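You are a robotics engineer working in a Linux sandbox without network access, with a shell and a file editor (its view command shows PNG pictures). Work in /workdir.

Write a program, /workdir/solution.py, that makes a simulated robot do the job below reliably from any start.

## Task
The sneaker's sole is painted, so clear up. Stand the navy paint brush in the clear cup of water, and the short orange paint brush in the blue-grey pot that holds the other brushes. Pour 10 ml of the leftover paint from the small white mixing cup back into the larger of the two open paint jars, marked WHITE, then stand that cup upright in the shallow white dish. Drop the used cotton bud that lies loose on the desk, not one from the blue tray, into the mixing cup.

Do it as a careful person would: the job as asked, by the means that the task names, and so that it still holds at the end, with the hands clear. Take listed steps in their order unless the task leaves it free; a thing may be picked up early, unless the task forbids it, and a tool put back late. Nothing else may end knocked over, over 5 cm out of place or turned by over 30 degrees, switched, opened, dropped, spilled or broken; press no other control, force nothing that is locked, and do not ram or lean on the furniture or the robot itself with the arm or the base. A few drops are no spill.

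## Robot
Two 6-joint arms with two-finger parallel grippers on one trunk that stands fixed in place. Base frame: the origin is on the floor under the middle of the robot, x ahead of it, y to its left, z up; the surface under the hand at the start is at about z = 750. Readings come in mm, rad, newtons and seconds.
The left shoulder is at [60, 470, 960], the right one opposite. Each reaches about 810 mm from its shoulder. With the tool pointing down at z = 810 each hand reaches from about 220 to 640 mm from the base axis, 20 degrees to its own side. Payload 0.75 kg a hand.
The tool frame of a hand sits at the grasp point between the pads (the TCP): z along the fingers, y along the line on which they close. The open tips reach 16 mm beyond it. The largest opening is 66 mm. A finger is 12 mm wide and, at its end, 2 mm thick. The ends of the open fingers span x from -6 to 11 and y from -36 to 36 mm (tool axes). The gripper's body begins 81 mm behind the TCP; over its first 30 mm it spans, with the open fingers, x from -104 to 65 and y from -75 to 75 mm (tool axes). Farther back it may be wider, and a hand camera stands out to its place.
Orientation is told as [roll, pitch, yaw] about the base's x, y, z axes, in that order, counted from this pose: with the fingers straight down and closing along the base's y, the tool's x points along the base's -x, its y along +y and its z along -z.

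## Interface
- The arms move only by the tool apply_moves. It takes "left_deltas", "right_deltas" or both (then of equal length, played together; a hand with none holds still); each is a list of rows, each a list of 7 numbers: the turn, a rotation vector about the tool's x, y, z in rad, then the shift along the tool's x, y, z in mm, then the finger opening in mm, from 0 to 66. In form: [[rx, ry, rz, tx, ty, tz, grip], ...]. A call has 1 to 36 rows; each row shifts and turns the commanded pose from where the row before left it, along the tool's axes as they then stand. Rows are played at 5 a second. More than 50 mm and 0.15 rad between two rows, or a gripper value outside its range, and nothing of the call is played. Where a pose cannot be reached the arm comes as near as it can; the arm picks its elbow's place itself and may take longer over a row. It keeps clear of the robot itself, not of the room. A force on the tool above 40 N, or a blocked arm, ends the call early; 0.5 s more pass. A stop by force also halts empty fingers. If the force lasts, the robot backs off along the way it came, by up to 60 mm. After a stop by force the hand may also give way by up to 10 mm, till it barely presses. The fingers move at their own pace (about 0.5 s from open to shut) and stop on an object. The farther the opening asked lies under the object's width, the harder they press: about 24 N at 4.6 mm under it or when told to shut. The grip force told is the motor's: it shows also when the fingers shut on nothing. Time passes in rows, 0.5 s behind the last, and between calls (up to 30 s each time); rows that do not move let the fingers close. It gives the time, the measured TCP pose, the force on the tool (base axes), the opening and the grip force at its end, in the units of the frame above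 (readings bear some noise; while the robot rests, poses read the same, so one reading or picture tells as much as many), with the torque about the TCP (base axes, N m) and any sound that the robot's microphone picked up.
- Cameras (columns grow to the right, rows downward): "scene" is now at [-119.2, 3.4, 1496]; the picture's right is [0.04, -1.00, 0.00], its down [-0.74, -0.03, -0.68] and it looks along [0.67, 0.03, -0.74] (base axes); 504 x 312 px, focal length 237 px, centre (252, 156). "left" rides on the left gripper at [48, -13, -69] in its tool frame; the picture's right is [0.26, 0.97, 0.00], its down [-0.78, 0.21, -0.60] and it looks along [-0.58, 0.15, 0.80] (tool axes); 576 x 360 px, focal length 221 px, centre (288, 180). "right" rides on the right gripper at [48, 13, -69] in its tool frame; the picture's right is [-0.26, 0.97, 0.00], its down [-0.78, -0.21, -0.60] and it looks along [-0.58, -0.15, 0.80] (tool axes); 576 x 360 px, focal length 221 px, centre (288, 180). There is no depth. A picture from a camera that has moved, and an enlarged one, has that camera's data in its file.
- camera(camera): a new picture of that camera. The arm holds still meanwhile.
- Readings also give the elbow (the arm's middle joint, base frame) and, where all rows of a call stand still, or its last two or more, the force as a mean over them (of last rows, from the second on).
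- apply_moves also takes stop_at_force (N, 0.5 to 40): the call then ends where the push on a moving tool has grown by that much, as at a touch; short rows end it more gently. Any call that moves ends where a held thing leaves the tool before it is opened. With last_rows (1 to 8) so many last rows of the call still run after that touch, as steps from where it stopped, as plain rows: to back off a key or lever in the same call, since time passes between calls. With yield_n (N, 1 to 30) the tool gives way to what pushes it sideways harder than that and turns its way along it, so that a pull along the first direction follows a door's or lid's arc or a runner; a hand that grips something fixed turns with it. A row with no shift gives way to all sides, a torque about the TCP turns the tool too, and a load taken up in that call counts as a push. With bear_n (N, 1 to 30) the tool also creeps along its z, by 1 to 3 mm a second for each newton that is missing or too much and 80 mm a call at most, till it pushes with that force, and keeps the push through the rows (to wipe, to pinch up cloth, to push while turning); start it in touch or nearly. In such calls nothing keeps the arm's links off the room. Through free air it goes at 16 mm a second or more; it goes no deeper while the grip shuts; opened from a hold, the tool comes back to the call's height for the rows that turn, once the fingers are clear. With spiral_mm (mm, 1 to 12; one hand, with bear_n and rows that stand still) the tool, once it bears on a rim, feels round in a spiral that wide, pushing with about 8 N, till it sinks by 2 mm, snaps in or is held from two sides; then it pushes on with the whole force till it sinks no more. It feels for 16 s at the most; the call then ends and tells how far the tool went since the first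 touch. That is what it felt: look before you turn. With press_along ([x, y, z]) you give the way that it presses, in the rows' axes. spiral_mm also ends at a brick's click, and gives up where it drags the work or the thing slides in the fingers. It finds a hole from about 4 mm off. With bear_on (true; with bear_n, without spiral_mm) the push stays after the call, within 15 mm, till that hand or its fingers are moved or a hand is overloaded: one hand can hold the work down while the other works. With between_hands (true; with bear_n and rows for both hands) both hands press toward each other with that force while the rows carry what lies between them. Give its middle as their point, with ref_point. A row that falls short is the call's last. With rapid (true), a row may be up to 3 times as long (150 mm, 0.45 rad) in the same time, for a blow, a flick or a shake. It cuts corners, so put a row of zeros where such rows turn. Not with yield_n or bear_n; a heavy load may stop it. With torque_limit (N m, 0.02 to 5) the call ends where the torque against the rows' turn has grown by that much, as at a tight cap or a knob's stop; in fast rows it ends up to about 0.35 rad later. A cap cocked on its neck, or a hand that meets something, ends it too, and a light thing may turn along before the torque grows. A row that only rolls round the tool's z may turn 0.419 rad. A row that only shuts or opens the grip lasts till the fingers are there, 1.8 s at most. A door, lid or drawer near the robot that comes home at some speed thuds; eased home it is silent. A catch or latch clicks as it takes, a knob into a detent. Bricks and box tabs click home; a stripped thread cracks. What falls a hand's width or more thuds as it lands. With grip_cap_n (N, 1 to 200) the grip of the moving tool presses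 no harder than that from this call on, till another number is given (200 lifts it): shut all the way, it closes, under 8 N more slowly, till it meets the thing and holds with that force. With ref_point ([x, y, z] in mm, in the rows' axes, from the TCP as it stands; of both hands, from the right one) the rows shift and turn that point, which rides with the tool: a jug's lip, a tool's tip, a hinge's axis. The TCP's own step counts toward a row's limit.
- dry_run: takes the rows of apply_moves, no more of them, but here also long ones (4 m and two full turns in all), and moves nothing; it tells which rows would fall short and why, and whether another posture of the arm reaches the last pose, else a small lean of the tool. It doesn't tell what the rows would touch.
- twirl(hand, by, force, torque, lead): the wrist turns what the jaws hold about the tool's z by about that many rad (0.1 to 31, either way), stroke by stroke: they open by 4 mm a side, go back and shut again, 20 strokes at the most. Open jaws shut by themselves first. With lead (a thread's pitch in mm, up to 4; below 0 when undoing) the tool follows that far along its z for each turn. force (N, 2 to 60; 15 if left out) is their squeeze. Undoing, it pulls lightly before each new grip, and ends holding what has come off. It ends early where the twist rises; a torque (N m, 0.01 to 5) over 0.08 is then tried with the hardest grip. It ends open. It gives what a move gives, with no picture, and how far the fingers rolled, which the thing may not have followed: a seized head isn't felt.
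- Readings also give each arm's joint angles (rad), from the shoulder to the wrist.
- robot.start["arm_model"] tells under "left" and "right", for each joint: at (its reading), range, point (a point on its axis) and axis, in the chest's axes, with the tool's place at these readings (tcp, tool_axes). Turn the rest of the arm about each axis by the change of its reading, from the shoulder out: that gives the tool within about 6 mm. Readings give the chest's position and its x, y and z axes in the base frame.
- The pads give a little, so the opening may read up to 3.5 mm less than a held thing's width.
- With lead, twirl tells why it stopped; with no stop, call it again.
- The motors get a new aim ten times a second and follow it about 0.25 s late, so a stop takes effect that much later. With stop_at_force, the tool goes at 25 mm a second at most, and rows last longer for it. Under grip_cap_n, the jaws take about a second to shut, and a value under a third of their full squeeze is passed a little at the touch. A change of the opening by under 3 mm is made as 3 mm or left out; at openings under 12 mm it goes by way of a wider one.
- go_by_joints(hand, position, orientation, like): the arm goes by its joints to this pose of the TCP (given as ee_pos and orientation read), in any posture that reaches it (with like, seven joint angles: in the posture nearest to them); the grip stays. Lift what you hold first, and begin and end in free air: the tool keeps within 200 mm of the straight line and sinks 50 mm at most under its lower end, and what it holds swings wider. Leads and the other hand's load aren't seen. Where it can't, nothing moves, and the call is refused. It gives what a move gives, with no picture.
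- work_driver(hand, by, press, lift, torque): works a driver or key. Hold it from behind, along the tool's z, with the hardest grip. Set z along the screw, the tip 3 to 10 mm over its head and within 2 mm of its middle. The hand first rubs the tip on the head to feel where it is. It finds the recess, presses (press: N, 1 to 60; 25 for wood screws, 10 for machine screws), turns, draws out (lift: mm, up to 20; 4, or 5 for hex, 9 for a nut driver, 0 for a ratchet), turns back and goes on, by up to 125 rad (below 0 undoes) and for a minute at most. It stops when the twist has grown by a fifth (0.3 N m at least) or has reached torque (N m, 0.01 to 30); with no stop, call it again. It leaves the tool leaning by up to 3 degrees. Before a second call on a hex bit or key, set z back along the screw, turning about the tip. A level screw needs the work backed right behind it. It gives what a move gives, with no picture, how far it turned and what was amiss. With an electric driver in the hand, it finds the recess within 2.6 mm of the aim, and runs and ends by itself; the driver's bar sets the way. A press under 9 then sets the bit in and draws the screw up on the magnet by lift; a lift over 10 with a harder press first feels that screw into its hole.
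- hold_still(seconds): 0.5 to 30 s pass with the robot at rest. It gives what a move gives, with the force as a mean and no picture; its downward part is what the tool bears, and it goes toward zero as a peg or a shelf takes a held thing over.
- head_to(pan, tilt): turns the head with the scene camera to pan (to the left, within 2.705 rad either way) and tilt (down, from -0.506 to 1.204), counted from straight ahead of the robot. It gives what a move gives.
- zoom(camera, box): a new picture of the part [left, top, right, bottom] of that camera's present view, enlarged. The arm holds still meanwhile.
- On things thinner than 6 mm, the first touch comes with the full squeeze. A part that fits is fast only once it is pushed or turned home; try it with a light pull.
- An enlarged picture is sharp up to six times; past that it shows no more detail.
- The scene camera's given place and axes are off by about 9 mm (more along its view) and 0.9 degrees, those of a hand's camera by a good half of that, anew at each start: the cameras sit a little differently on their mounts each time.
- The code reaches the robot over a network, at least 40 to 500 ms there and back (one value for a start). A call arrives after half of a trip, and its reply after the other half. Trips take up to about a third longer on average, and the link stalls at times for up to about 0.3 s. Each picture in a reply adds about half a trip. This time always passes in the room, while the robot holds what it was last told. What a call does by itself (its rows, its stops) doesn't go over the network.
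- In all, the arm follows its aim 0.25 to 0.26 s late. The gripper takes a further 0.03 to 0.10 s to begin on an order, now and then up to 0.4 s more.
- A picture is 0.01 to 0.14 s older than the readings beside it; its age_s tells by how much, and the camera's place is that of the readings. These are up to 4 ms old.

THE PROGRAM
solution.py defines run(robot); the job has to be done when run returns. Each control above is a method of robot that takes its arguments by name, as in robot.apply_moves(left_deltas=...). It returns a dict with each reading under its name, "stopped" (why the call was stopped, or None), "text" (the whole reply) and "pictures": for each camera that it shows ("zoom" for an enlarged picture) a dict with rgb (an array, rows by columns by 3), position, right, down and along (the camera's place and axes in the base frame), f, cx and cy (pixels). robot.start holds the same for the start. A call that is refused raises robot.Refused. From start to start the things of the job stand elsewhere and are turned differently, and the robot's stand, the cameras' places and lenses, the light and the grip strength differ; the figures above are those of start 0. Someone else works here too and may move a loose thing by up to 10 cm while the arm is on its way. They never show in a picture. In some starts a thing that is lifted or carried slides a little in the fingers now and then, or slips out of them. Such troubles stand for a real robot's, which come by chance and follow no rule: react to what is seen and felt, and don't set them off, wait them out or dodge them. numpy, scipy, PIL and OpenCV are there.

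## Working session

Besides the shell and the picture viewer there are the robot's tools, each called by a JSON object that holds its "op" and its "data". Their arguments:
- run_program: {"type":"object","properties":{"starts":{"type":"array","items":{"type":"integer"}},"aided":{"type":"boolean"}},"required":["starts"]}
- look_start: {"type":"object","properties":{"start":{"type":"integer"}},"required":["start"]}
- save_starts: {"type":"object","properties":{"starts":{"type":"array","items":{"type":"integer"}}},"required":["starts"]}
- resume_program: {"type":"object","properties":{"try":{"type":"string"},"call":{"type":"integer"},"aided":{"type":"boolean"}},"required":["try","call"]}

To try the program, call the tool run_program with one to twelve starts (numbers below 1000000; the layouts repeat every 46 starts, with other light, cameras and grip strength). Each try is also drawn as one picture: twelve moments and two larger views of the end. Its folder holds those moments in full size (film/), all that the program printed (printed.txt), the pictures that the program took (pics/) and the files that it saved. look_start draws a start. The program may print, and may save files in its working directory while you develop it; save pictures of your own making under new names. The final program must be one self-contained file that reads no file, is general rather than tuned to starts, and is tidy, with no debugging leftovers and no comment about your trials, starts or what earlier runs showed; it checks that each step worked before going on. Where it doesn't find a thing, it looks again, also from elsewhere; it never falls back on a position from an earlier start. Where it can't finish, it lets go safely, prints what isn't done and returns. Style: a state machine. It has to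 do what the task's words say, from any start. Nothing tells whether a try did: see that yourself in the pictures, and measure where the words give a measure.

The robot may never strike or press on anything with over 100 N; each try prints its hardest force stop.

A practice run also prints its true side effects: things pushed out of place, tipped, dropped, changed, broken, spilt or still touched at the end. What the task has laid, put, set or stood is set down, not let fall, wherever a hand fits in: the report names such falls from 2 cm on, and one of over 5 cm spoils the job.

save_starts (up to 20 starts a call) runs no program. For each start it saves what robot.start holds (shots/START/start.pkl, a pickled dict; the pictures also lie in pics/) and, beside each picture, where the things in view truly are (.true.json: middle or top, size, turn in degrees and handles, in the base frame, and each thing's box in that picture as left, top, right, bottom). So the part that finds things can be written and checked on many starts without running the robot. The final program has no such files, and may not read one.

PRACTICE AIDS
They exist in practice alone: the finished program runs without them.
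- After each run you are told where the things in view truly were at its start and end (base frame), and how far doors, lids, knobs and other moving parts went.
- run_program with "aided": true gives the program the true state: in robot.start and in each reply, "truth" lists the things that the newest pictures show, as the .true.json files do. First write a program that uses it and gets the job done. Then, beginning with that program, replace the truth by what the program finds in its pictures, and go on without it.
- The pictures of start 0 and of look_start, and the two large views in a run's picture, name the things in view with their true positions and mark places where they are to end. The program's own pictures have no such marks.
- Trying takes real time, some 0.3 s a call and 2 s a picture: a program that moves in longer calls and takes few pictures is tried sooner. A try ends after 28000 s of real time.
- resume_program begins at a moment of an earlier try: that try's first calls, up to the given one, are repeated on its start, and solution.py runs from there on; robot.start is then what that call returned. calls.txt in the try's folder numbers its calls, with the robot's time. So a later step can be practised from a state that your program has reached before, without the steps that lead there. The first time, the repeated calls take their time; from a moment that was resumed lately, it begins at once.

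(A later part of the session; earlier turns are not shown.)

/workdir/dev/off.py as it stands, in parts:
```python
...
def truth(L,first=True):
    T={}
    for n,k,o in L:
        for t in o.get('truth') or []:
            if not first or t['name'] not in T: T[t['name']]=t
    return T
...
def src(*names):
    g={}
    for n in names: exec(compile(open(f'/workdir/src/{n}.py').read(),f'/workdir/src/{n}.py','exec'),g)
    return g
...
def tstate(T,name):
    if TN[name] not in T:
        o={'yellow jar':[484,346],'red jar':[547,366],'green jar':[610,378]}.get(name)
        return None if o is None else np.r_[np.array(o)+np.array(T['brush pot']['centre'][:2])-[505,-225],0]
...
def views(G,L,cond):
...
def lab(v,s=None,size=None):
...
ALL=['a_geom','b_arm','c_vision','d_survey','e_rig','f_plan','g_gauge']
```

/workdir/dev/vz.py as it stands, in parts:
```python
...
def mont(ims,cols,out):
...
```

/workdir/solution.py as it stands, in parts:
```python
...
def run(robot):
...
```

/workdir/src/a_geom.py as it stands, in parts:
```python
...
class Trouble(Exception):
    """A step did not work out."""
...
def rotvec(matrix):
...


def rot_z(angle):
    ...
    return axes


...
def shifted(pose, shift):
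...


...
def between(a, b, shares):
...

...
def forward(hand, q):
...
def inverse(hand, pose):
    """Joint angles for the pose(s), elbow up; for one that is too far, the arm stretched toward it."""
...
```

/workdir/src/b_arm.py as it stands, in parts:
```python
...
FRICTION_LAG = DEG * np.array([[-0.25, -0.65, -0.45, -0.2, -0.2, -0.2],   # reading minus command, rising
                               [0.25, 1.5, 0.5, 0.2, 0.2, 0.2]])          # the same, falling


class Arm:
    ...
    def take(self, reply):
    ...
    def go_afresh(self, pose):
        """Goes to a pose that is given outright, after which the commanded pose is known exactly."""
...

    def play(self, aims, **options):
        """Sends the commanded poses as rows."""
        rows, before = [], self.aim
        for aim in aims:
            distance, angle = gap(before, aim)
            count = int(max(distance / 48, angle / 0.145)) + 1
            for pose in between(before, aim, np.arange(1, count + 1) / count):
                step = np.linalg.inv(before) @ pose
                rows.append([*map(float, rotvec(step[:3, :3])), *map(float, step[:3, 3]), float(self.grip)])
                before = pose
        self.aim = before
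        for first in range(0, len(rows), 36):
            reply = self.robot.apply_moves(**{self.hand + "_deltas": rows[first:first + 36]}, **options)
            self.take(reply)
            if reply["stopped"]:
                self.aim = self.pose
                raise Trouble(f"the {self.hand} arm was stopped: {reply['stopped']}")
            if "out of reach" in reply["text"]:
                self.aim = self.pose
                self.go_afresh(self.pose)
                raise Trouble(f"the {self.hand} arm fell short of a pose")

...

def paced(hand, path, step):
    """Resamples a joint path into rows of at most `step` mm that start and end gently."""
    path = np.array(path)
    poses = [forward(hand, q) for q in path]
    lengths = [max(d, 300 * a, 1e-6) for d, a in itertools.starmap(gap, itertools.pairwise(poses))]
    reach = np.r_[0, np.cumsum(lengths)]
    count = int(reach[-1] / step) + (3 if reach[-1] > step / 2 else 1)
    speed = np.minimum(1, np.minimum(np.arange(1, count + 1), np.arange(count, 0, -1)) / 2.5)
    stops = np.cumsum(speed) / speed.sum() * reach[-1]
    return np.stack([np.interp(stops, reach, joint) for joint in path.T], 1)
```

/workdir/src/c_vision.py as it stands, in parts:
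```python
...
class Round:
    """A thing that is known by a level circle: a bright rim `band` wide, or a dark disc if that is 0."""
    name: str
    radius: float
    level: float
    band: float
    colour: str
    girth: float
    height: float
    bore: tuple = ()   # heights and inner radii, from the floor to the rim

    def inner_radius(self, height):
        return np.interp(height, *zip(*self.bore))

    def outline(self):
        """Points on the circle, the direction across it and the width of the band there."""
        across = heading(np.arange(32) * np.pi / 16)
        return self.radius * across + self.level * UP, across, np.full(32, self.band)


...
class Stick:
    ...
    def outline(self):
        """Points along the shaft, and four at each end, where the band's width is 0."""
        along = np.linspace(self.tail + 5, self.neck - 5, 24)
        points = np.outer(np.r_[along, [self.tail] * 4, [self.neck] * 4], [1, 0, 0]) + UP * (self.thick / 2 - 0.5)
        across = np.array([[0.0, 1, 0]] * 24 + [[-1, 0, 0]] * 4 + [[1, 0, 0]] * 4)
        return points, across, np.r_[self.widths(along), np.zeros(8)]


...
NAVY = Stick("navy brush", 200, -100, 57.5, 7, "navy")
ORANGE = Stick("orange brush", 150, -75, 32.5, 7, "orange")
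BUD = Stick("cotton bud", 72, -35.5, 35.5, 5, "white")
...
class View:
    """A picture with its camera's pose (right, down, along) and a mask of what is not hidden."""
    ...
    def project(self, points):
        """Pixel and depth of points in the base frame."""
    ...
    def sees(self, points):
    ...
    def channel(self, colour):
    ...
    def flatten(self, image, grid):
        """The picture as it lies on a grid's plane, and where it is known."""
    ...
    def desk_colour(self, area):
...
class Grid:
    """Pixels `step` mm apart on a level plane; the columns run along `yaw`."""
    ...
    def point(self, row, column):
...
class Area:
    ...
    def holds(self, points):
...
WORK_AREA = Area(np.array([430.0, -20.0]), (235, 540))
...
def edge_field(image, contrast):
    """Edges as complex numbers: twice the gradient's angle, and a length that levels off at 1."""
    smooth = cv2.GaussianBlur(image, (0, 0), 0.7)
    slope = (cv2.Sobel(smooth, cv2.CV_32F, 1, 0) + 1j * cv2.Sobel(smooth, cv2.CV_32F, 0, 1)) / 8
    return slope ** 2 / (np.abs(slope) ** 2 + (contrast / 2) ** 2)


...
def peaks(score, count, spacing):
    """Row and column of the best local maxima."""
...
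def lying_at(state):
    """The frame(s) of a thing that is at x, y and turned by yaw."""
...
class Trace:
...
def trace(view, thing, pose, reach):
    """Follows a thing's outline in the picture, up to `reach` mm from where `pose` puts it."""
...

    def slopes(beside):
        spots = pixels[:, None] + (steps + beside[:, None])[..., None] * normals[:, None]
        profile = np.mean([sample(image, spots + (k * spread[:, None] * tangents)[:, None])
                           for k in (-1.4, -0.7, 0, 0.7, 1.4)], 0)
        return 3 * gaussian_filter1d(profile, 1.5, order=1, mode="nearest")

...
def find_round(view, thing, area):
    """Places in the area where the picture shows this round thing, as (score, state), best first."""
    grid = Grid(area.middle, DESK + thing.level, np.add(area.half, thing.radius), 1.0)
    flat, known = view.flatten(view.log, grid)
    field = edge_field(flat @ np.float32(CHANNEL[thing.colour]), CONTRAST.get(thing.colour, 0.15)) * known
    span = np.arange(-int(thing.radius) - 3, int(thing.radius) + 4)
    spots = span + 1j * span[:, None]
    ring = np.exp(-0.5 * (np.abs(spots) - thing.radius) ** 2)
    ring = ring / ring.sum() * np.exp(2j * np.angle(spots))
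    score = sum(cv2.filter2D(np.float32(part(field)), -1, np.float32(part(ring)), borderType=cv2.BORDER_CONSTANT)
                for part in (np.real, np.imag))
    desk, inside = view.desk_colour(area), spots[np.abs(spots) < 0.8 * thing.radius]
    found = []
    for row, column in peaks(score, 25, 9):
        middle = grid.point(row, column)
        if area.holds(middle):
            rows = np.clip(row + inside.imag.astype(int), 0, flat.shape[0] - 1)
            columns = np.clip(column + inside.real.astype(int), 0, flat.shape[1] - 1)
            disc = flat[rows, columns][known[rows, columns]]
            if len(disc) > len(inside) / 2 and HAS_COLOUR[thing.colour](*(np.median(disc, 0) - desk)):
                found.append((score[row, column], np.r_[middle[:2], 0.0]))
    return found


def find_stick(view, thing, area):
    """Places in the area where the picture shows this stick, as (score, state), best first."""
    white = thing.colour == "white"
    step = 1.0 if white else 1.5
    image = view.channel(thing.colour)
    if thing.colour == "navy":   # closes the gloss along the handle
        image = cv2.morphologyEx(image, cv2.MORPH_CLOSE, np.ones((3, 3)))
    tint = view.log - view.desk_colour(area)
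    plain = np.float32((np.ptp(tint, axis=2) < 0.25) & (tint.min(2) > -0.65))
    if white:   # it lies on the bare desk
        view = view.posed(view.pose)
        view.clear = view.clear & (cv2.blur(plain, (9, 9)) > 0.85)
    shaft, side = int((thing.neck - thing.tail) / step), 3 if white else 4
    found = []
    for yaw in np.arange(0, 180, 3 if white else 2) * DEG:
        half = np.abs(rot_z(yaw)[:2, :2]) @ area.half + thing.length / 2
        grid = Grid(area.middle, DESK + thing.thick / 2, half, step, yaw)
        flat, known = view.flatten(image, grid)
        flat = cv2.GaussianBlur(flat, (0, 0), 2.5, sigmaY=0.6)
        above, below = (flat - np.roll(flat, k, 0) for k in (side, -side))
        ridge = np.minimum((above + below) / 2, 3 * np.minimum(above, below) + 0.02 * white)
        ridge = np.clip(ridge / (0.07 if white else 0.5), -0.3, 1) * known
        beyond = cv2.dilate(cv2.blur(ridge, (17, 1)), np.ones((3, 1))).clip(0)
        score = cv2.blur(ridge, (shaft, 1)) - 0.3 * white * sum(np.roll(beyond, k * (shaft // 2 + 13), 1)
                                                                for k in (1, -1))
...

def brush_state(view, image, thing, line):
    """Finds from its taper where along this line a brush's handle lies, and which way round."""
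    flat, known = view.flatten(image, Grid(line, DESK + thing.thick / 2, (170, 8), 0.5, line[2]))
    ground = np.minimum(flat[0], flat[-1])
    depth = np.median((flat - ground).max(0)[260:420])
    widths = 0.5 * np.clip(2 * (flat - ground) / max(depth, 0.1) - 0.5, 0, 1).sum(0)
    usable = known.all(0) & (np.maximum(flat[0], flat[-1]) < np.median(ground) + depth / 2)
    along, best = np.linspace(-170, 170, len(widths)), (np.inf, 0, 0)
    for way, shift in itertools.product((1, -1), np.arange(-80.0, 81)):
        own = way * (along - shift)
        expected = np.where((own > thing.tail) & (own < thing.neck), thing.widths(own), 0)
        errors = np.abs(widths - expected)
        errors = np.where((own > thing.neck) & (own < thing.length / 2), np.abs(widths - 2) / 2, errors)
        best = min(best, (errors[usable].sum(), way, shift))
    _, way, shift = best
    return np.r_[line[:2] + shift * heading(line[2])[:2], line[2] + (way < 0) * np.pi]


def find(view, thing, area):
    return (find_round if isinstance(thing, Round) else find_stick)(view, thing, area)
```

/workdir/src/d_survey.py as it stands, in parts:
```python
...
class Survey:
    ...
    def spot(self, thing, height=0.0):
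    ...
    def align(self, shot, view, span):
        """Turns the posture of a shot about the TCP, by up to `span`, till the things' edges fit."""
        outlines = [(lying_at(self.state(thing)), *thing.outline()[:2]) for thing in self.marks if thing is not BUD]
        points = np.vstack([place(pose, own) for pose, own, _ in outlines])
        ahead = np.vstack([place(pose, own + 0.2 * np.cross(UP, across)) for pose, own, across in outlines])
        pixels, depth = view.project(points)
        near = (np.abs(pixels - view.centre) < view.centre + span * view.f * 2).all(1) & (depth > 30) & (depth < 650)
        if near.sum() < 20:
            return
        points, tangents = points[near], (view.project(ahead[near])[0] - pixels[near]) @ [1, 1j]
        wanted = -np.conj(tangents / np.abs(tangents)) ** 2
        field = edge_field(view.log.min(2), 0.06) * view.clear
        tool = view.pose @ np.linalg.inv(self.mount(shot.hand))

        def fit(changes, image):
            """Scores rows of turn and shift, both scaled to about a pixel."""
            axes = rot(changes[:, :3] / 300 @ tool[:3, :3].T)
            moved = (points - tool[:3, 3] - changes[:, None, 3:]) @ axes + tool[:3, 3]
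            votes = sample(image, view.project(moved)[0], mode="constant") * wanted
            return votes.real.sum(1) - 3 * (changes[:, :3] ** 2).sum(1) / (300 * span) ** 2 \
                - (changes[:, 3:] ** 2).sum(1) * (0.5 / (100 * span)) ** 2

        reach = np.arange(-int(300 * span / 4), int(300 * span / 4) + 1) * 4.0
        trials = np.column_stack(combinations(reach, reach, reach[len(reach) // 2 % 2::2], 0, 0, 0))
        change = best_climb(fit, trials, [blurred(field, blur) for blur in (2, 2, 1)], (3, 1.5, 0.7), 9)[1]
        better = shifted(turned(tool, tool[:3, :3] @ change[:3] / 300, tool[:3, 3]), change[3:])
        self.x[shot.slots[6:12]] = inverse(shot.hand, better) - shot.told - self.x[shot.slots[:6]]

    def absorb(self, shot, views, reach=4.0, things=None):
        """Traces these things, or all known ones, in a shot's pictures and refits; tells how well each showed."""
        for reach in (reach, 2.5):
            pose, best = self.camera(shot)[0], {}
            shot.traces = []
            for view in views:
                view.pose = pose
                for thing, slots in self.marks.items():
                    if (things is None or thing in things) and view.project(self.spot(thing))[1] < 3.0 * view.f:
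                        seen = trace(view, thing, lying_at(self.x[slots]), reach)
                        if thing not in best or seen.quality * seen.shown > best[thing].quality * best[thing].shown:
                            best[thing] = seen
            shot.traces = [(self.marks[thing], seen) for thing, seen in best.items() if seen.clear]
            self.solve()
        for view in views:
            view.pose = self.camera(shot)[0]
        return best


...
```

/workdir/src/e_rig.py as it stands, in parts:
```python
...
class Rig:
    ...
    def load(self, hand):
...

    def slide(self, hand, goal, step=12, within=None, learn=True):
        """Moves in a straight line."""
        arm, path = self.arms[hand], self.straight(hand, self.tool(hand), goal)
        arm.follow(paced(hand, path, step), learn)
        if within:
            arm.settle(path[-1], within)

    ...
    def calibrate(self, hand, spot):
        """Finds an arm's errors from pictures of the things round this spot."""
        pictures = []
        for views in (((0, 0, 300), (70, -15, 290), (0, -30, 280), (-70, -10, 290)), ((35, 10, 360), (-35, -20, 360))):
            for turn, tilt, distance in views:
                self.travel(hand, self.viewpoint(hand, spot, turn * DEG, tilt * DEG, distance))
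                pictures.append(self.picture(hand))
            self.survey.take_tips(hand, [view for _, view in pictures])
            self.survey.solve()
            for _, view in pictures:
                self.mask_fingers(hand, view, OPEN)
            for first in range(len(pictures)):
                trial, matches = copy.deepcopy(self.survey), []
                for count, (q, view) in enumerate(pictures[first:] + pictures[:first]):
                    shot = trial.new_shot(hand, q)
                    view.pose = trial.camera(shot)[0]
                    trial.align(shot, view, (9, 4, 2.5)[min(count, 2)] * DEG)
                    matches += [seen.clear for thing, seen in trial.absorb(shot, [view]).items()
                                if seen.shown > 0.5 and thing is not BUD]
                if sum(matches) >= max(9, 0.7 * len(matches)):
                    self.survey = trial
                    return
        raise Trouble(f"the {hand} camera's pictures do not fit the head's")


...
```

View /workdir/tmp/a.png

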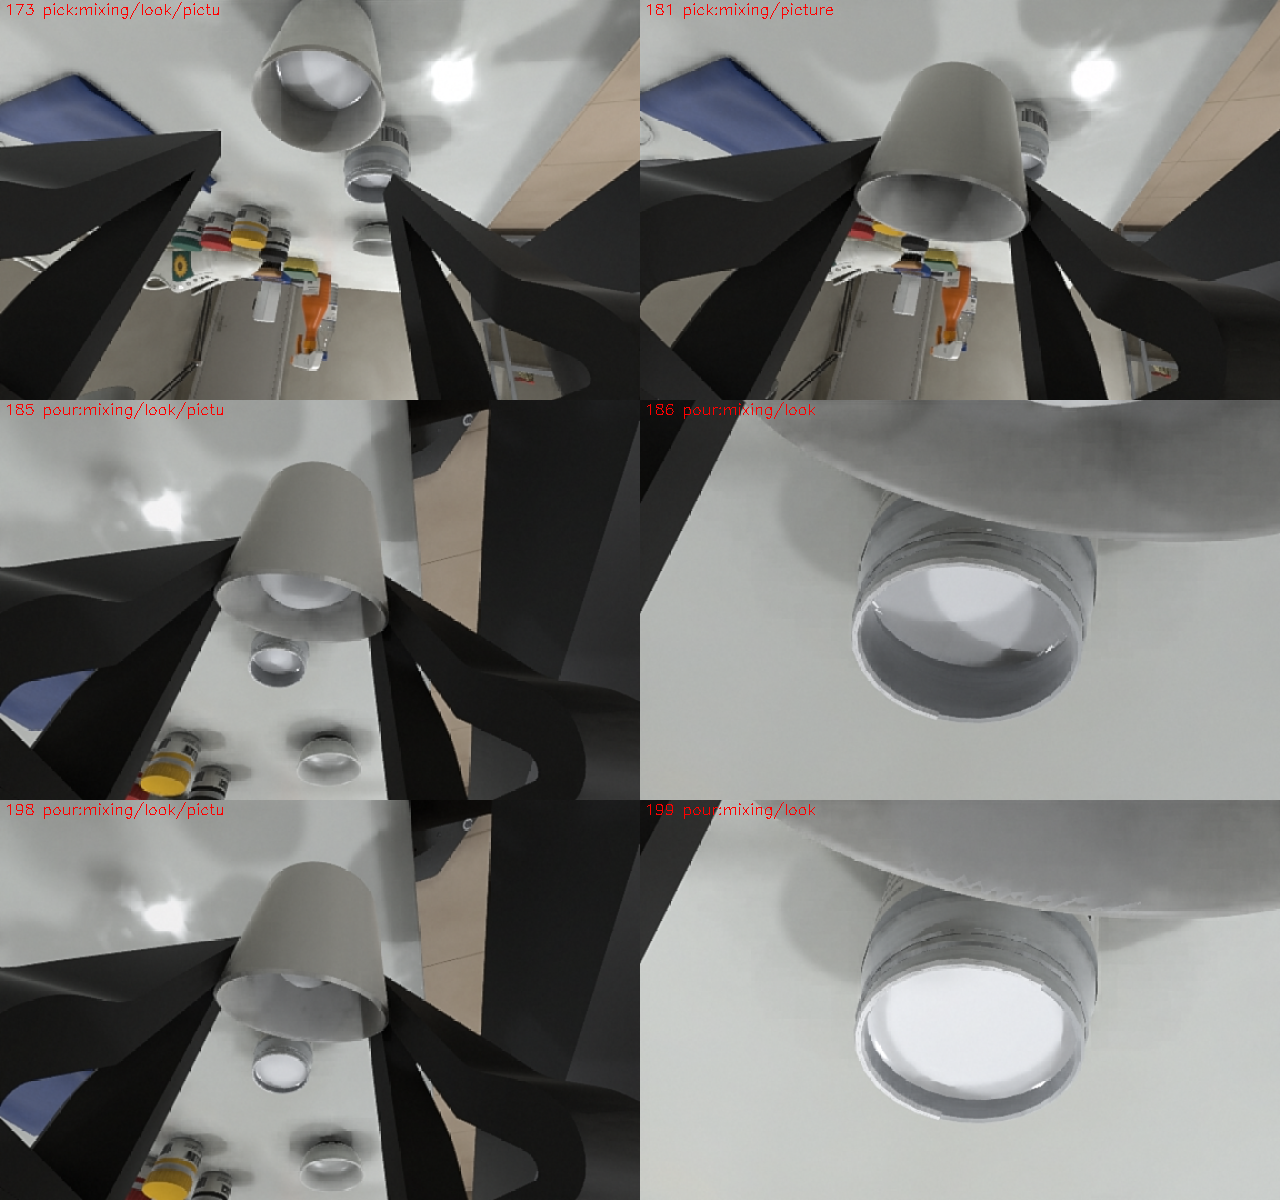

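```bash
cd /workdir; mkdir -p old; cp -r src old/src1; python - <<'E'
import re
def sub(f,a,b,n=1):
    s=open(f).read(); assert s.count(a)>=1,(f,a); open(f,'w').write(s.replace(a,b) if n==0 else s.replace(a,b,n))
f='src/b_arm.py'
s=open(f).read()
a=s.index('    def play(self'); b=s.index('def paced')
s=s[:a]+'''    def send(self, rows, **options):
        reply = self.robot.apply_moves(**{self.hand + "_deltas": rows}, **options)
        self.take(reply)
        if reply["stopped"]:
            self.aim = self.pose
            raise Trouble(f"the {self.hand} arm was stopped: {reply['stopped']}")
        if "out of reach" in reply["text"]:
            self.go_afresh(self.pose)
            raise Trouble(f"the {self.hand} arm fell short of a pose")

    def play(self, aims, **options):
        """Sends the commanded poses as rows."""
        rows = []
        for aim in aims:
            distance, angle = gap(self.aim, aim)
            count = int(max(distance / 48, angle / 0.145)) + 1
            for pose in between(self.aim, aim, np.arange(1, count + 1) / count):
                step = np.linalg.inv(self.aim) @ pose
                rows.append([*map(float, rotvec(step[:3, :3])), *map(float, step[:3, 3]), float(self.grip)])
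                self.aim = pose
        for first in range(0, len(rows), 36):
            self.send(rows[first:first + 36], **options)

    def follow(self, path, slack=0.25 * DEG):
        """Moves through the joint readings in `path`, a row for each; no joint turns back for less than `slack`."""
        command, expected = inverse(self.hand, self.aim), self.q.copy()
        lag, joints, driven, aims = self.lag.copy(), np.arange(6), np.zeros(6, bool), []
        short = np.abs(np.array(path) - self.q).max(0) < 3 * DEG
        lag[self.falling[short], joints[short]] = self.trailing()[short]
        for q in path:
            falling = q < expected
            moves = np.abs(q - expected) > np.where(falling == self.falling, 0.1 * DEG, slack)
            self.falling[moves], expected[moves] = falling[moves], q[moves]
            command[moves] = (q - lag[self.falling, joints])[moves]
            driven |= moves
            aims.append(forward(self.hand, command))
        self.play(aims)
        self.lag[self.falling, joints] += driven * LEARNING * (self.trailing() - self.lag[self.falling, joints])

    def trailing(self):
        """Each joint's reading less its command, as far as friction and weight can account for it."""
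        usual = FRICTION_LAG[self.falling, range(6)]
        return np.clip(self.q - inverse(self.hand, self.aim), usual - 1.5 * DEG, usual + 1.5 * DEG)

    def settle(self, q, within):
        for _ in range(3):
            distance, angle = gap(self.pose, forward(self.hand, q))
            if distance < within and angle < within * 0.5 * DEG:
                return
            self.follow([q])

    def set_grip(self, opening, **options):
        self.grip = opening
        self.play([self.aim] * 3, **options)

    def press_and_shut(self):
        """Feels down to the desk and shuts the fingers on it."""
        before, rows = self.pose, [[0.0] * 6 + [self.grip]] * 22 + [[0.0] * 7] * 6
        self.grip = 0.0
        self.send(rows, bear_n=3, press_along=(-self.pose[2, :3]).tolist(), grip_cap_n=200)
        self.aim = shifted(self.aim, (self.pose[2, 3] - before[2, 3]) * UP)


'''+s[b:]
s=s.replace('''# the same, falling
''','''# the same, falling
LEARNING = np.array([0.3, 0.8, 0.5, 0.3, 0.3, 0.3])                       # share of a new lag that is taken over
''')
open(f,'w').write(s)
sub('src/e_rig.py','def slide(self, hand, goal, step=12, within=None, learn=True):','def slide(self, hand, goal, step=12, within=None):')
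sub('src/e_rig.py','arm.follow(paced(hand, path, step), learn)','arm.follow(paced(hand, path, step))')
sub('src/d_survey.py','''                    if (things is None or thing in things) and view.project(self.spot(thing))[1] < 3.0 * view.f:
''','''                    sight = pose[:3, 3] - self.spot(thing, thing.level)
                    if thing in things and np.linalg.norm(sight) < min(3 * view.f, sight[2] / np.sin(22 * DEG)):
''')
sub('src/d_survey.py','''    def absorb(self, shot, views, reach=4.0, things=None):
        """Traces these things, or all known ones, in a shot's pictures and refits; tells how well each showed."""''','''    def landmarks(self):
        return [thing for thing in self.marks if thing is not BUD]

    def absorb(self, shot, views, things, reach=4.0):
        """Traces these things, where they are near and seen from above, and refits; tells how well each showed."""''')
sub('src/d_survey.py','for thing in self.marks if thing is not BUD]\n        points','for thing in self.landmarks()]\n        points')
sub('src/e_rig.py','''                    matches += [seen.clear for thing, seen in trial.absorb(shot, [view]).items()
                                if seen.shown > 0.5 and thing is not BUD]''','''                    matches += [seen.clear for seen in trial.absorb(shot, [view], trial.landmarks()).values()
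                                if seen.shown > 0.5]''')
sub('src/c_vision.py','''    colour: str

    def axis(self, along):
        return np.multiply.outer(along, AHEAD) + UP * self.thick / 2
''','''    colour: str

    @property
    def level(self):
        return self.thick / 2

    def axis(self, along):
        return np.multiply.outer(along, AHEAD) + self.level * UP
''')
sub('src/c_vision.py','UP * (self.thick / 2 - 0.5)','UP * (self.level - 0.5)')
sub('src/c_vision.py','DESK + thing.thick / 2','DESK + thing.level',0)
E
ls -la tmp/head*.pkl; cat tmp/b2.py | head -30; for r in runs/00[3-9]*; do echo $r $(ls $r/pics | wc -l) $(ls $r/log.pkl 2>/dev/null | wc -l); done
```

```text
-rw-r--r-- 1 agent agent 2837011 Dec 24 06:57 tmp/head0.pkl
-rw-r--r-- 1 agent agent 2837165 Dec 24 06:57 tmp/head1.pkl
-rw-r--r-- 1 agent agent 2837164 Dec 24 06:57 tmp/head2.pkl
-rw-r--r-- 1 agent agent 2837169 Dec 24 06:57 tmp/head3.pkl
-rw-r--r-- 1 agent agent 2837172 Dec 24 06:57 tmp/head4.pkl
-rw-r--r-- 1 agent agent 2837009 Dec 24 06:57 tmp/head5.pkl
from off import *
import time
G=src('a_geom','b_arm','c_vision','d_survey'); globals().update(G)
TH=[CUP,JAR,DISH,GLASS,POT,*CAPS,NAVY,ORANGE]
H=np.zeros((23,23)); B=np.zeros(23)
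for run in['004_start0','004_start17']+[f'006_start{i}' for i in range(6)]:
    L=load(run); T=truth(L); P=pics(L); S=Survey()
    for th in TH: S.mark(th,tstate(T,th.name)); S.sigma[-3:-1]=.35
    if run[:3]=='006':
        v=View(mosaic(P)); q=View(pickle.load(open(f'tmp/head{run[-1]}.pkl','rb'))); d=np.linalg.inv(v.pose)@q.pose
        S.x[S.head]=np.r_[rotvec(d[:3,:3]),d[:3,3]]; sh=S.new_shot('head',v.pose); S.absorb(sh,[v])
    for h in SIDE:
        Q=[p for p in P if p['cam']==h][1:]
        S.take_tips(h,[View(p) for p in Q[:8]]); S.solve()
        for i,p in enumerate(Q):
            v=hview(G,S,p,h); sh=S.new_shot(h,readq(G,p['state'],h)); v.pose=S.camera(sh)[0]
            S.align(sh,v,(9 if i<2 else 2.5)*DEG); best=S.absorb(sh,[v])
    n=len(S.x); M=np.zeros((n+23,n+23)); b=np.zeros(n+23); M[:n,:n]=np.diag(S.sigma**-2); b[:n]=(S.x-S.guess)/S.sigma**2
    obs=[(sh,sl,seen) for sh in S.shots for sl,seen in sh.traces]+[(h,None,s) for h,s in S.tips.items()]
    for (slots,J,e,C),(sh,sl,seen) in zip(S.equations(),obs):
        if sl is None:
            _,pull,_=line_errors(S.mount(sh),seen.points,seen.normals,seen.offsets); ex=pull*np.column_stack([np.ones(4),np.sign(seen.points[:,1]),np.ones(4)]); es=n+20+np.arange(3)
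        else:
            k=[i for i,t in enumerate(TH) if S.marks[t][0]==sl[0]][0]; ly=lying_at(S.x[sl]); pts=place(ly,seen.points)
            _,pull,_=line_errors(S.camera(sh)[0],pts,seen.normals,seen.offsets)
            rad=unit((pts-ly[:3,3])*[1,1,0]); ex=np.column_stack([(pull*rad).sum(1),pull[:,2]]); es=n+2*k+np.arange(2)
        J=np.hstack([J,ex]); slots=np.r_[slots,es]; W=np.linalg.solve(C,J).T; M[np.ix_(slots,slots)]+=W@J; b[slots]+=W@e
    K=np.linalg.solve(M[:n,:n],np.column_stack([M[:n,n:],b[:n]])); H+=M[n:,n:]-M[n:,:n]@K[:,:-1]; B+=b[n:]-M[n:,:n]@K[:,-1]
    print(run,[(S.x[S.joints[h]]/DEG).round(1) for h in SIDE],[S.x[S.mounts[h]][3:].round(1) for h in SIDE],min(len(s.traces) for s in S.shots))
pr=np.full(23,1/9.); pr[[1,3,5,9]]=1/.3**2; pr[22]=1/.5**2
runs/003_start0 42 1
runs/004_start0 154 1
runs/004_start17 154 1
runs/005_start0 30 1
runs/006_start0 46 1
runs/006_start1 46 1
runs/006_start2 46 1
runs/006_start3 46 1
runs/006_start4 46 1
runs/006_start5 46 1
runs/007_start0 156 1
runs/008_start1 292 1
runs/008_start2 280 1
runs/008_start3 274 1
runs/009_start2 58 1
```

```bash
cd /workdir; cat > tmp/bd0.py <<'E'
from off import *
G=src(*ALL); globals().update(G)
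TH=[CUP,JAR,DISH,GLASS,POT,NAVY,ORANGE]; out=[]
for i in range(6):
    L=load(f'006_start{i}'); T=truth(L); v=View(pickle.load(open(f'tmp/head{i}.pkl','rb'))); out.append((f'h{i}',dict(rgb=v.rgb,f=v.f,centre=v.centre,pose=v.pose,clear=v.clear),tstate(T,'cotton bud')))
for run in('010_start0','010_start2'):
    L=load(run); T=truth(L); st=tstate(T,'cotton bud')
    for v in views(G,L,lambda t,n,k: n=='zoom' and (t.startswith('look_over') or t.startswith('search')or t.startswith('verify'))):
        if v.i<160 and v.sees(np.r_[st[:2],752][None])[0]: out.append((f'{run[-1]}:{v.i}',dict(rgb=v.rgb,f=v.f,centre=v.centre,pose=v.pose,clear=v.clear),st))
pickle.dump(out,open('tmp/buds.pkl','wb'))
ims=[]
for n,d,st in out:
    v=View.__new__(View); v.__dict__.update(d)
    im=v.flatten(v.rgb,Grid(st,752,(60,22),.4,st[2]))[0].astype(float); m=np.median(im); im=np.clip((im-m)*2.5+150,0,255).astype(np.uint8); ims.append(lab(im,n))
mont(ims,4,'tmp/a.png'); print(len(out))
E
./py tmp/bd0.py
```

```text
21
```

View /workdir/tmp/a.png

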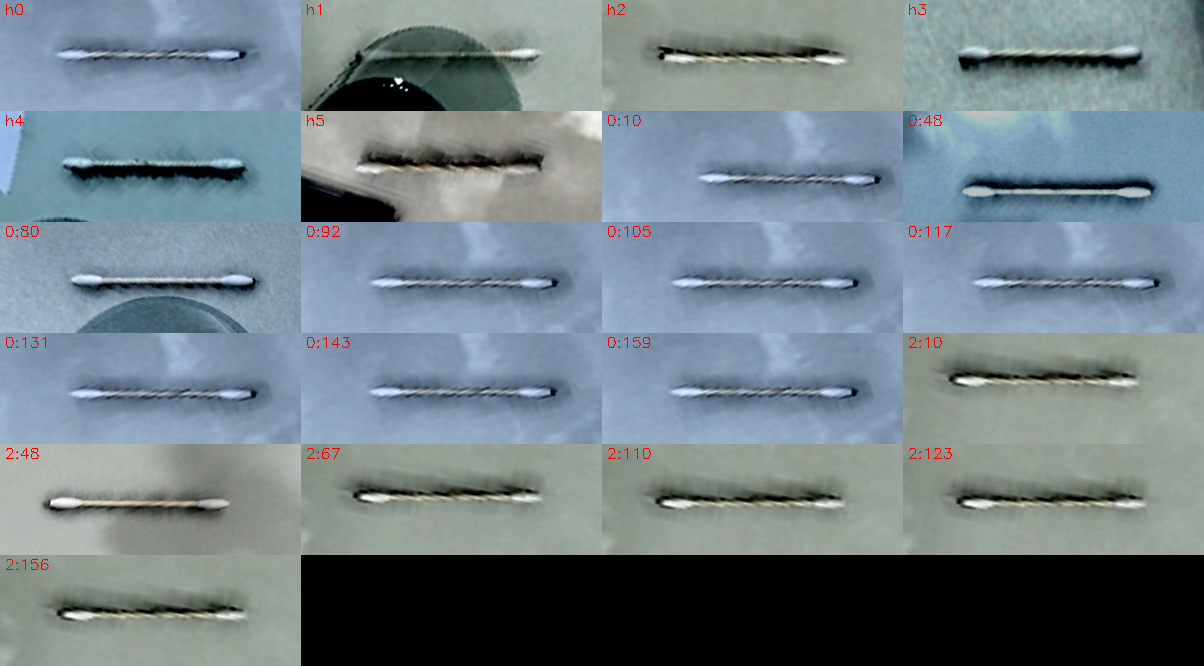

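```bash
cd /workdir; cat > tmp/bd1.py <<'E'
from off import *
import time
G=src(*ALL); globals().update(G)
def find_bud(view, area):
    tint = view.log - view.desk_colour(area)
    plain = np.float32((np.ptp(tint, axis=2) < 0.25) & (tint.min(2) > -0.8))
    image = np.dstack([view.channel("white"), plain])
    found = []
    for yaw in np.arange(0, 180, 4) * DEG:
        grid = Grid(area.middle, DESK + BUD.level, np.abs(rot_z(yaw)[:2, :2]) @ area.half + 55, 1.0, yaw)
        flat, known = view.flatten(image, grid)
        gray = cv2.GaussianBlur(flat[..., 0], (0, 0), 2.5, sigmaY=0.5)
        def off(image, along, across=0): return np.roll(image, (across, along), (0, 1))
        above, below = (gray - off(gray, 0, k) for k in (4, -4))
        ridge = cv2.dilate(np.tanh(np.minimum((above + below) / 2, 3 * np.minimum(above, below) + 0.03) / 0.1), np.ones((3, 1)))
        bulbs = np.minimum(off(ridge, 29), off(ridge, -29))
        bend = cv2.dilate(np.tanh((2 * gray - off(gray, 0, 2) - off(gray, 0, -2)) / 0.12), np.ones((3, 1)))
        line = cv2.blur(bend, (65, 1)); piece = cv2.blur(bend, (15, 1))
        bare = cv2.blur(flat[..., 1] * known, (85, 21))
        beyond=np.maximum(off(piece, 47), off(piece, -47)); beside=np.maximum(off(line, 0, 10), off(line, 0, -10))
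        score = (0.5 * bulbs + 0.5 * line - 0.35 * beyond - 0.35 * beside) * np.clip(4 * bare - 2.6, 0, 1)
        for row, column in peaks(score, 6, 15):
            if area.holds(grid.point(row, column)):
                found.append((score[row, column], np.r_[grid.point(row, column)[:2], yaw],np.array([x[row,column] for x in(bulbs,line,beyond,beside,bare)])))
    found.sort(key=lambda c: -c[0]); apart = []
    for c in found:
        if all(np.linalg.norm(c[1][:2] - o[1][:2]) > 30 for o in apart): apart.append(c)
    return apart[:5]
for n,d,st in pickle.load(open('tmp/buds.pkl','rb')):
    if n in('0:92','0:105','0:117','0:131','0:143','2:110','2:123','2:156'): continue
    v=View.__new__(View); v.__dict__.update(d); v.log=np.log(v.rgb.astype(np.float32)+10)
    A=WORK_AREA if v.rgb.shape[1]>600 else Area(st,(110,110)); t=time.time(); F=find_bud(v,A)
    print(n,'%.1fs'%(time.time()-t),' '.join('%s%.2f'%('*' if np.hypot(*(c[1][:2]-st[:2]))<14 else '',c[0]) for c in F),[c[2] for c in F[:2]], [c[1][:2].round() for c in F[:2]])
E
./py tmp/bd1.py | cut -c1-230
```

```text
h0 3.7s 0.86 *0.84 0.73 0.64 0.64 [array([0.93, 0.94, 0.11, 0.12, 0.91], dtype=float32), array([0.94, 0.92, 0.09, 0.16, 1.  ], dtype=float32)] [array([ 535., -197.]), array([513.,  84.])]
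h1 3.8s 0.92 *0.83 0.75 0.70 0.67 [array([0.96, 0.99, 0.09, 0.06, 0.91], dtype=float32), array([0.93, 0.94, 0.06, 0.24, 0.99], dtype=float32)] [array([ 510., -374.]), array([555., -81.])]
h2 3.7s 0.91 *0.91 0.74 0.68 0.66 [array([ 0.92,  0.97, -0.21,  0.29,  0.93], dtype=float32), array([0.99, 0.99, 0.06, 0.17, 1.  ], dtype=float32)] [array([ 513., -320.]), array([561.,  19.])]
h3 3.3s *0.87 0.86 0.76 0.62 0.62 [array([0.98, 0.99, 0.1 , 0.24, 1.  ], dtype=float32), array([0.92, 0.95, 0.07, 0.16, 0.94], dtype=float32)] [array([565.,  29.]), array([ 521., -328.])]
h4 3.0s *0.92 0.89 0.74 0.66 0.59 [array([0.99, 1.  , 0.05, 0.16, 1.  ], dtype=float32), array([ 0.96,  0.96, -0.01,  0.22,  0.95], dtype=float32)] [array([572., -66.]), array([ 516., -370.])]
h5 2.9s *0.82 0.81 0.77 0.68 0.61 [array([0.94, 0.97, 0.14, 0.25, 1.  ], dtype=float32), array([0.84, 0.94, 0.15, 0.1 , 0.9 ], dtype=float32)] [array([467., 127.]), array([ 538., -195.])]
0:10 3.1s 0.85 0.79 0.73 0.72 0.65 [array([0.93, 0.87, 0.03, 0.11, 1.  ], dtype=float32), array([0.89, 0.9 , 0.16, 0.14, 0.91], dtype=float32)] [array([503.,  76.]), array([ 526., -201.])]
0:48 0.5s *0.90 0.39 0.31 0.23 0.20 [array([0.98, 1.  , 0.07, 0.18, 1.  ], dtype=float32), array([0.8 , 0.3 , 0.1 , 0.14, 0.86], dtype=float32)] [array([515.,  74.]), array([565., 105.])]
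0:80 0.5s *0.89 0.64 0.63 0.58 0.54 [array([0.99, 1.  , 0.06, 0.23, 1.  ], dtype=float32), array([0.74, 0.76, 0.12, 0.21, 1.  ], dtype=float32)] [array([509.,  80.]), array([480.,  43.])]
0:159 3.9s 0.86 *0.84 0.78 0.66 0.63 [array([0.93, 0.95, 0.09, 0.14, 0.93], dtype=float32), array([0.94, 0.87, 0.01, 0.17, 1.  ], dtype=float32)] [array([ 533., -199.]), array([512.,  82.])]
2:10 3.9s *0.91 0.78 0.75 0.64 0.63 [array([0.99, 0.99, 0.05, 0.19, 1.  ], dtype=float32), array([0.94, 0.91, 0.23, 0.18, 0.9 ], dtype=float32)] [array([557.,  15.]), array([ 529., -253.])]
2:48 0.5s *0.93 0.52 0.43 0.35 0.33 [array([0.98, 1.  , 0.03, 0.14, 1.  ], dtype=float32), array([0.55, 0.95, 0.01, 0.65, 0.93], dtype=float32)] [array([556.,  20.]), array([660., -93.])]
2:67 3.7s *0.91 0.75 0.74 0.64 0.63 [array([0.99, 0.99, 0.02, 0.22, 1.  ], dtype=float32), array([0.94, 0.97, 0.37, 0.21, 0.94], dtype=float32)] [array([559.,  17.]), array([ 500., -315.])]
```

```bash
cd /workdir; python - <<'E'
f='src/c_vision.py'; s=open(f).read()
a=s.index('def find_stick'); b=s.index('def brush_state')
s=s[:a]+'''def find_lines(area, level, step, turn, reach, rate):
    """The best lines in an area, as (score, state); `rate(grid)` scores those along a grid's rows."""
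    found = []
    for yaw in np.arange(0, np.pi, turn):
        grid = Grid(area.middle, DESK + level, np.abs(rot_z(yaw)[:2, :2]) @ area.half + reach, step, yaw)
        score = rate(grid)
        found += [(score[peak], np.r_[grid.point(*peak)[:2], yaw]) for peak in peaks(score, 6, 15)]
    apart = []
    for score, state in sorted(found, key=lambda candidate: -candidate[0]):
        if area.holds(state) and all(np.linalg.norm(state[:2] - other[:2]) > 30 for _, other in apart):
            apart.append((score, state))
    return apart


def beside(image, rows, columns=0):
    """The image moved by so many rows and columns, one way and the other."""
    return [np.roll(image, (way * rows, way * columns), (0, 1)) for way in (1, -1)]


def ridges(image, rows, slack=0.0):
    """How much brighter each pixel is than both of those so many rows away."""
    above, below = (image - other for other in beside(image, rows))
    return np.minimum((above + below) / 2, 3 * np.minimum(above, below) + slack)


def find_bud(view, area):
    """Places on the bare desk that show a fine line with a bright bulb at each end."""
    tint = view.log - view.desk_colour(area)
    image = np.dstack([view.channel("white"), np.float32((np.ptp(tint, axis=2) < 0.25) & (tint.min(2) > -0.8))])

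    def rate(grid):
        flat, known = view.flatten(image, grid)
        gray = cv2.GaussianBlur(flat[..., 0], (0, 0), 2.5, sigmaY=0.5)
        bright = cv2.dilate(np.tanh(ridges(gray, 4, 0.03) / 0.1), np.ones((3, 1)))
        fine = cv2.dilate(np.tanh((2 * gray - sum(beside(gray, 2))) / 0.12), np.ones((3, 1)))
        line, bare = cv2.blur(fine, (65, 1)), cv2.blur(flat[..., 1] * known, (81, 13))
        around = np.maximum(*beside(cv2.blur(fine, (15, 1)), 0, 47)) + np.maximum(*beside(line, 10))
        return ((np.minimum(*beside(bright, 0, 29)) + line) / 2 - 0.35 * around) * np.clip(4 * bare - 3, 0, 1)

    return [(score, state) for score, state in find_lines(area, BUD.level, 1.0, 4 * DEG, 55, rate) if score > 0.7]


def find_brush(view, thing, area):
    """Places that show a handle of this brush's colour."""
    image = view.channel(thing.colour)
    if thing is NAVY:   # closes the gloss along the handle
        image = cv2.morphologyEx(image, cv2.MORPH_CLOSE, np.ones((3, 3)))

    def rate(grid):
        flat, known = view.flatten(image, grid)
        ridge = ridges(cv2.GaussianBlur(flat, (0, 0), 2.5, sigmaY=0.6), 4)
        return cv2.blur(np.clip(ridge / 0.5, -0.3, 1) * known, (int((thing.neck - thing.tail) / 1.5), 1))

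    lines = find_lines(area, thing.level, 1.5, 2 * DEG, thing.length / 2, rate)
    return [(score, brush_state(view, image, thing, line)) for score, line in lines[:2]]


'''+s[b:]
a=s.index('def find(view')
s=s[:a]+'''def find(view, thing, area):
    """Places in the area where the picture may show the thing, as (score, state), best first."""
    if thing is BUD:
        return find_bud(view, area)
    return (find_round if isinstance(thing, Round) else find_brush)(view, thing, area)


'''
s=s.replace('''    """Places in the area where the picture shows this round thing, as (score, state), best first."""
''','''    """Places that show this round thing's circle and colour."""
''')
s=s.replace('def slopes(beside):','def slopes(aside):').replace('(steps + beside[:, None])','(steps + aside[:, None])')
s=s.replace('''    smooth = cv2.GaussianBlur(image, (0, 0), 0.7)
    slope = (cv2.Sobel(smooth, cv2.CV_32F, 1, 0) + 1j * cv2.Sobel(smooth, cv2.CV_32F, 0, 1)) / 8
    return slope ** 2 / (np.abs(slope) ** 2 + (contrast / 2) ** 2)
''','''    smooth = cv2.GaussianBlur(image, (0, 0), 0.7)
    slope = np.atleast_3d(cv2.Sobel(smooth, cv2.CV_32F, 1, 0) + 1j * cv2.Sobel(smooth, cv2.CV_32F, 0, 1)) / 8
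    return (slope ** 2).mean(2) / ((np.abs(slope) ** 2).mean(2) + (contrast / 2) ** 2)
''')
open(f,'w').write(s)
E
cat > tmp/bd2.py <<'E'
from off import *
G=src(*ALL); globals().update(G)
for n,d,st in pickle.load(open('tmp/buds.pkl','rb')):
    if n in('0:92','0:105','0:117','0:131','0:143','2:110','2:123','2:156'): continue
    v=View.__new__(View); v.__dict__.update(d); v.log=np.log(v.rgb.astype(np.float32)+10)
    A=WORK_AREA if v.rgb.shape[1]>600 else Area(st,(110,110)); F=find(v,BUD,A)
    print(n,' '.join('%s%.2f/%.2f'%('*' if np.hypot(*(c[1][:2]-st[:2]))<16 else '',c[0],trace(v,BUD,lying_at(c[1]),3).quality) for c in F), [(round(float(c[0]),2),c[1].round(1)) for t in(NAVY,ORANGE) for c in find(v,t,A)[:1]] if n[0]=='h' else '')
E
./py tmp/bd2.py | cut -c1-200
cat > tmp/q.py <<'E'
from off import *
for run,idx in(('010_start0',(80,84)),('010_start2',(98,102,148))):
    L=load(run)
    for i in idx:
        for t in L[i][2]['truth']:
            if 'brush' in t['name'] or 'rinsing' in t['name']: print(run,i,{k:t[k] for k in t if k in('name','centre','yaw','tilt','foot_top_z')})
E
./py tmp/q.py | cut -c1-170
```

```text
h0 *0.84/0.89 0.73/0.74 0.71/0.97 [(1.0, array([ 387. , -272.6,    1.4])), (1.0, array([295. ,  21.4,   2.9]))]
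h1 *0.83/0.95 0.75/0.80 0.74/0.90 [(1.0, array([ 383.6, -325. ,    1.7])), (1.0, array([286.8, -36. ,   4.8]))]
h2 *0.90/1.00 0.78/0.99 [(1.0, array([ 304.1, -378.2,    6. ])), (1.0, array([ 324.2, -215.1,    5.9]))]
h3 *0.87/0.87 0.77/0.87 [(1.0, array([ 277.2, -260.6,    5.4])), (1.0, array([256. , -66.3,   1. ]))]
h4 *0.92/0.87 0.78/0.95 [(1.0, array([ 298. , -228. ,    4.7])), (1.0, array([ 260.1, -158.7,    4.7]))]
h5 *0.82/0.85 0.71/0.98 [(1.0, array([ 370.5, -279.5,    0. ])), (1.0, array([371. , -68. ,   1.5]))]
0:10 *0.85/0.73 0.71/0.97 
0:48 *0.90/0.91 
0:80 *0.89/0.90 
0:159 *0.84/0.87 0.76/0.99 0.76/0.74 
2:10 *0.91/0.88 
2:48 *0.93/0.85 
2:67 *0.91/0.89 
010_start0 80 {'name': 'navy paint brush', 'centre': [462.0, -20.0, 844.0], 'yaw': 32.0, 'tilt': 83, 'foot_top_z': [759.0, 930.0]}
010_start0 80 {'name': 'rinsing cup', 'centre': [490.0, -2.0, 793.0], 'yaw': -123.0, 'tilt': 0, 'foot_top_z': [750.0, 835.0]}
010_start0 80 {'name': 'short orange paint brush', 'centre': [296.0, 21.0, 753.0], 'yaw': 166.0, 'tilt': 1, 'foot_top_z': [749.0, 758.0]}
010_start0 80 {'name': 'brush pot', 'centre': [505.0, -225.0, 800.0], 'yaw': 180.0, 'tilt': 0, 'foot_top_z': [750.0, 850.0]}
010_start0 84 {'name': 'navy paint brush', 'centre': [462.0, -20.0, 844.0], 'yaw': 32.0, 'tilt': 83, 'foot_top_z': [759.0, 930.0]}
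010_start0 84 {'name': 'rinsing cup', 'centre': [490.0, -2.0, 793.0], 'yaw': -123.0, 'tilt': 0, 'foot_top_z': [750.0, 835.0]}
010_start0 84 {'name': 'short orange paint brush', 'centre': [296.0, 21.0, 753.0], 'yaw': 166.0, 'tilt': 1, 'foot_top_z': [749.0, 758.0]}
010_start0 84 {'name': 'brush pot', 'centre': [505.0, -225.0, 800.0], 'yaw': 180.0, 'tilt': 0, 'foot_top_z': [750.0, 850.0]}
010_start0 84 {'name': 'red paint brush', 'centre': [485.0, -232.0, 838.0], 'yaw': 179.0, 'tilt': 58, 'foot_top_z': [755.0, 920.0]}
010_start0 84 {'name': 'yellow paint brush', 'centre': [484.0, -219.0, 837.0], 'yaw': -178.0, 'tilt': 58, 'foot_top_z': [755.0, 920.0]}
010_start2 98 {'name': 'navy paint brush', 'centre': [427.0, -83.0, 843.0], 'yaw': -18.0, 'tilt': 59, 'foot_top_z': [758.0, 929.0]}
010_start2 98 {'name': 'rinsing cup', 'centre': [457.0, -94.0, 793.0], 'yaw': 133.0, 'tilt': 0, 'foot_top_z': [750.0, 835.0]}
010_start2 98 {'name': 'short orange paint brush', 'centre': [324.0, -217.0, 753.0], 'yaw': -22.0, 'tilt': 1, 'foot_top_z': [749.0, 758.0]}
010_start2 98 {'name': 'brush pot', 'centre': [505.0, -275.0, 800.0], 'yaw': 180.0, 'tilt': 0, 'foot_top_z': [750.0, 850.0]}
010_start2 98 {'name': 'yellow paint brush', 'centre': [484.0, -269.0, 837.0], 'yaw': -178.0, 'tilt': 58, 'foot_top_z': [755.0, 920.0]}
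010_start2 98 {'name': 'red paint brush', 'centre': [485.0, -282.0, 838.0], 'yaw': 179.0, 'tilt': 58, 'foot_top_z': [755.0, 920.0]}
010_start2 102 {'name': 'navy paint brush', 'centre': [427.0, -83.0, 843.0], 'yaw': -18.0, 'tilt': 59, 'foot_top_z': [758.0, 929.0]}
010_start2 102 {'name': 'rinsing cup', 'centre': [457.0, -94.0, 793.0], 'yaw': 133.0, 'tilt': 0, 'foot_top_z': [750.0, 835.0]}
010_start2 102 {'name': 'short orange paint brush', 'centre': [324.0, -217.0, 753.0], 'yaw': -22.0, 'tilt': 1, 'foot_top_z': [749.0, 758.0]}
010_start2 102 {'name': 'brush pot', 'centre': [505.0, -275.0, 800.0], 'yaw': 180.0, 'tilt': 0, 'foot_top_z': [750.0, 850.0]}
010_start2 102 {'name': 'red paint brush', 'centre': [485.0, -282.0, 838.0], 'yaw': 179.0, 'tilt': 58, 'foot_top_z': [755.0, 920.0]}
010_start2 102 {'name': 'yellow paint brush', 'centre': [484.0, -269.0, 837.0], 'yaw': -178.0, 'tilt': 58, 'foot_top_z': [755.0, 920.0]}
010_start2 148 {'name': 'navy paint brush', 'centre': [427.0, -83.0, 843.0], 'yaw': -18.0, 'tilt': 59, 'foot_top_z': [758.0, 929.0]}
010_start2 148 {'name': 'rinsing cup', 'centre': [457.0, -94.0, 793.0], 'yaw': 133.0, 'tilt': 0, 'foot_top_z': [750.0, 835.0]}
010_start2 148 {'name': 'short orange paint brush', 'centre': [522.0, -272.0, 822.0], 'yaw': 69.0, 'tilt': 60, 'foot_top_z': [755.0, 889.0]}
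010_start2 148 {'name': 'brush pot', 'centre': [505.0, -275.0, 800.0], 'yaw': 180.0, 'tilt': 0, 'foot_top_z': [750.0, 850.0]}
010_start2 148 {'name': 'red paint brush', 'centre': [484.0, -281.0, 837.0], 'yaw': 179.0, 'tilt': 58, 'foot_top_z': [755.0, 920.0]}
010_start2 148 {'name': 'yellow paint brush', 'centre': [484.0, -269.0, 837.0], 'yaw': -178.0, 'tilt': 58, 'foot_top_z': [755.0, 920.0]}
```

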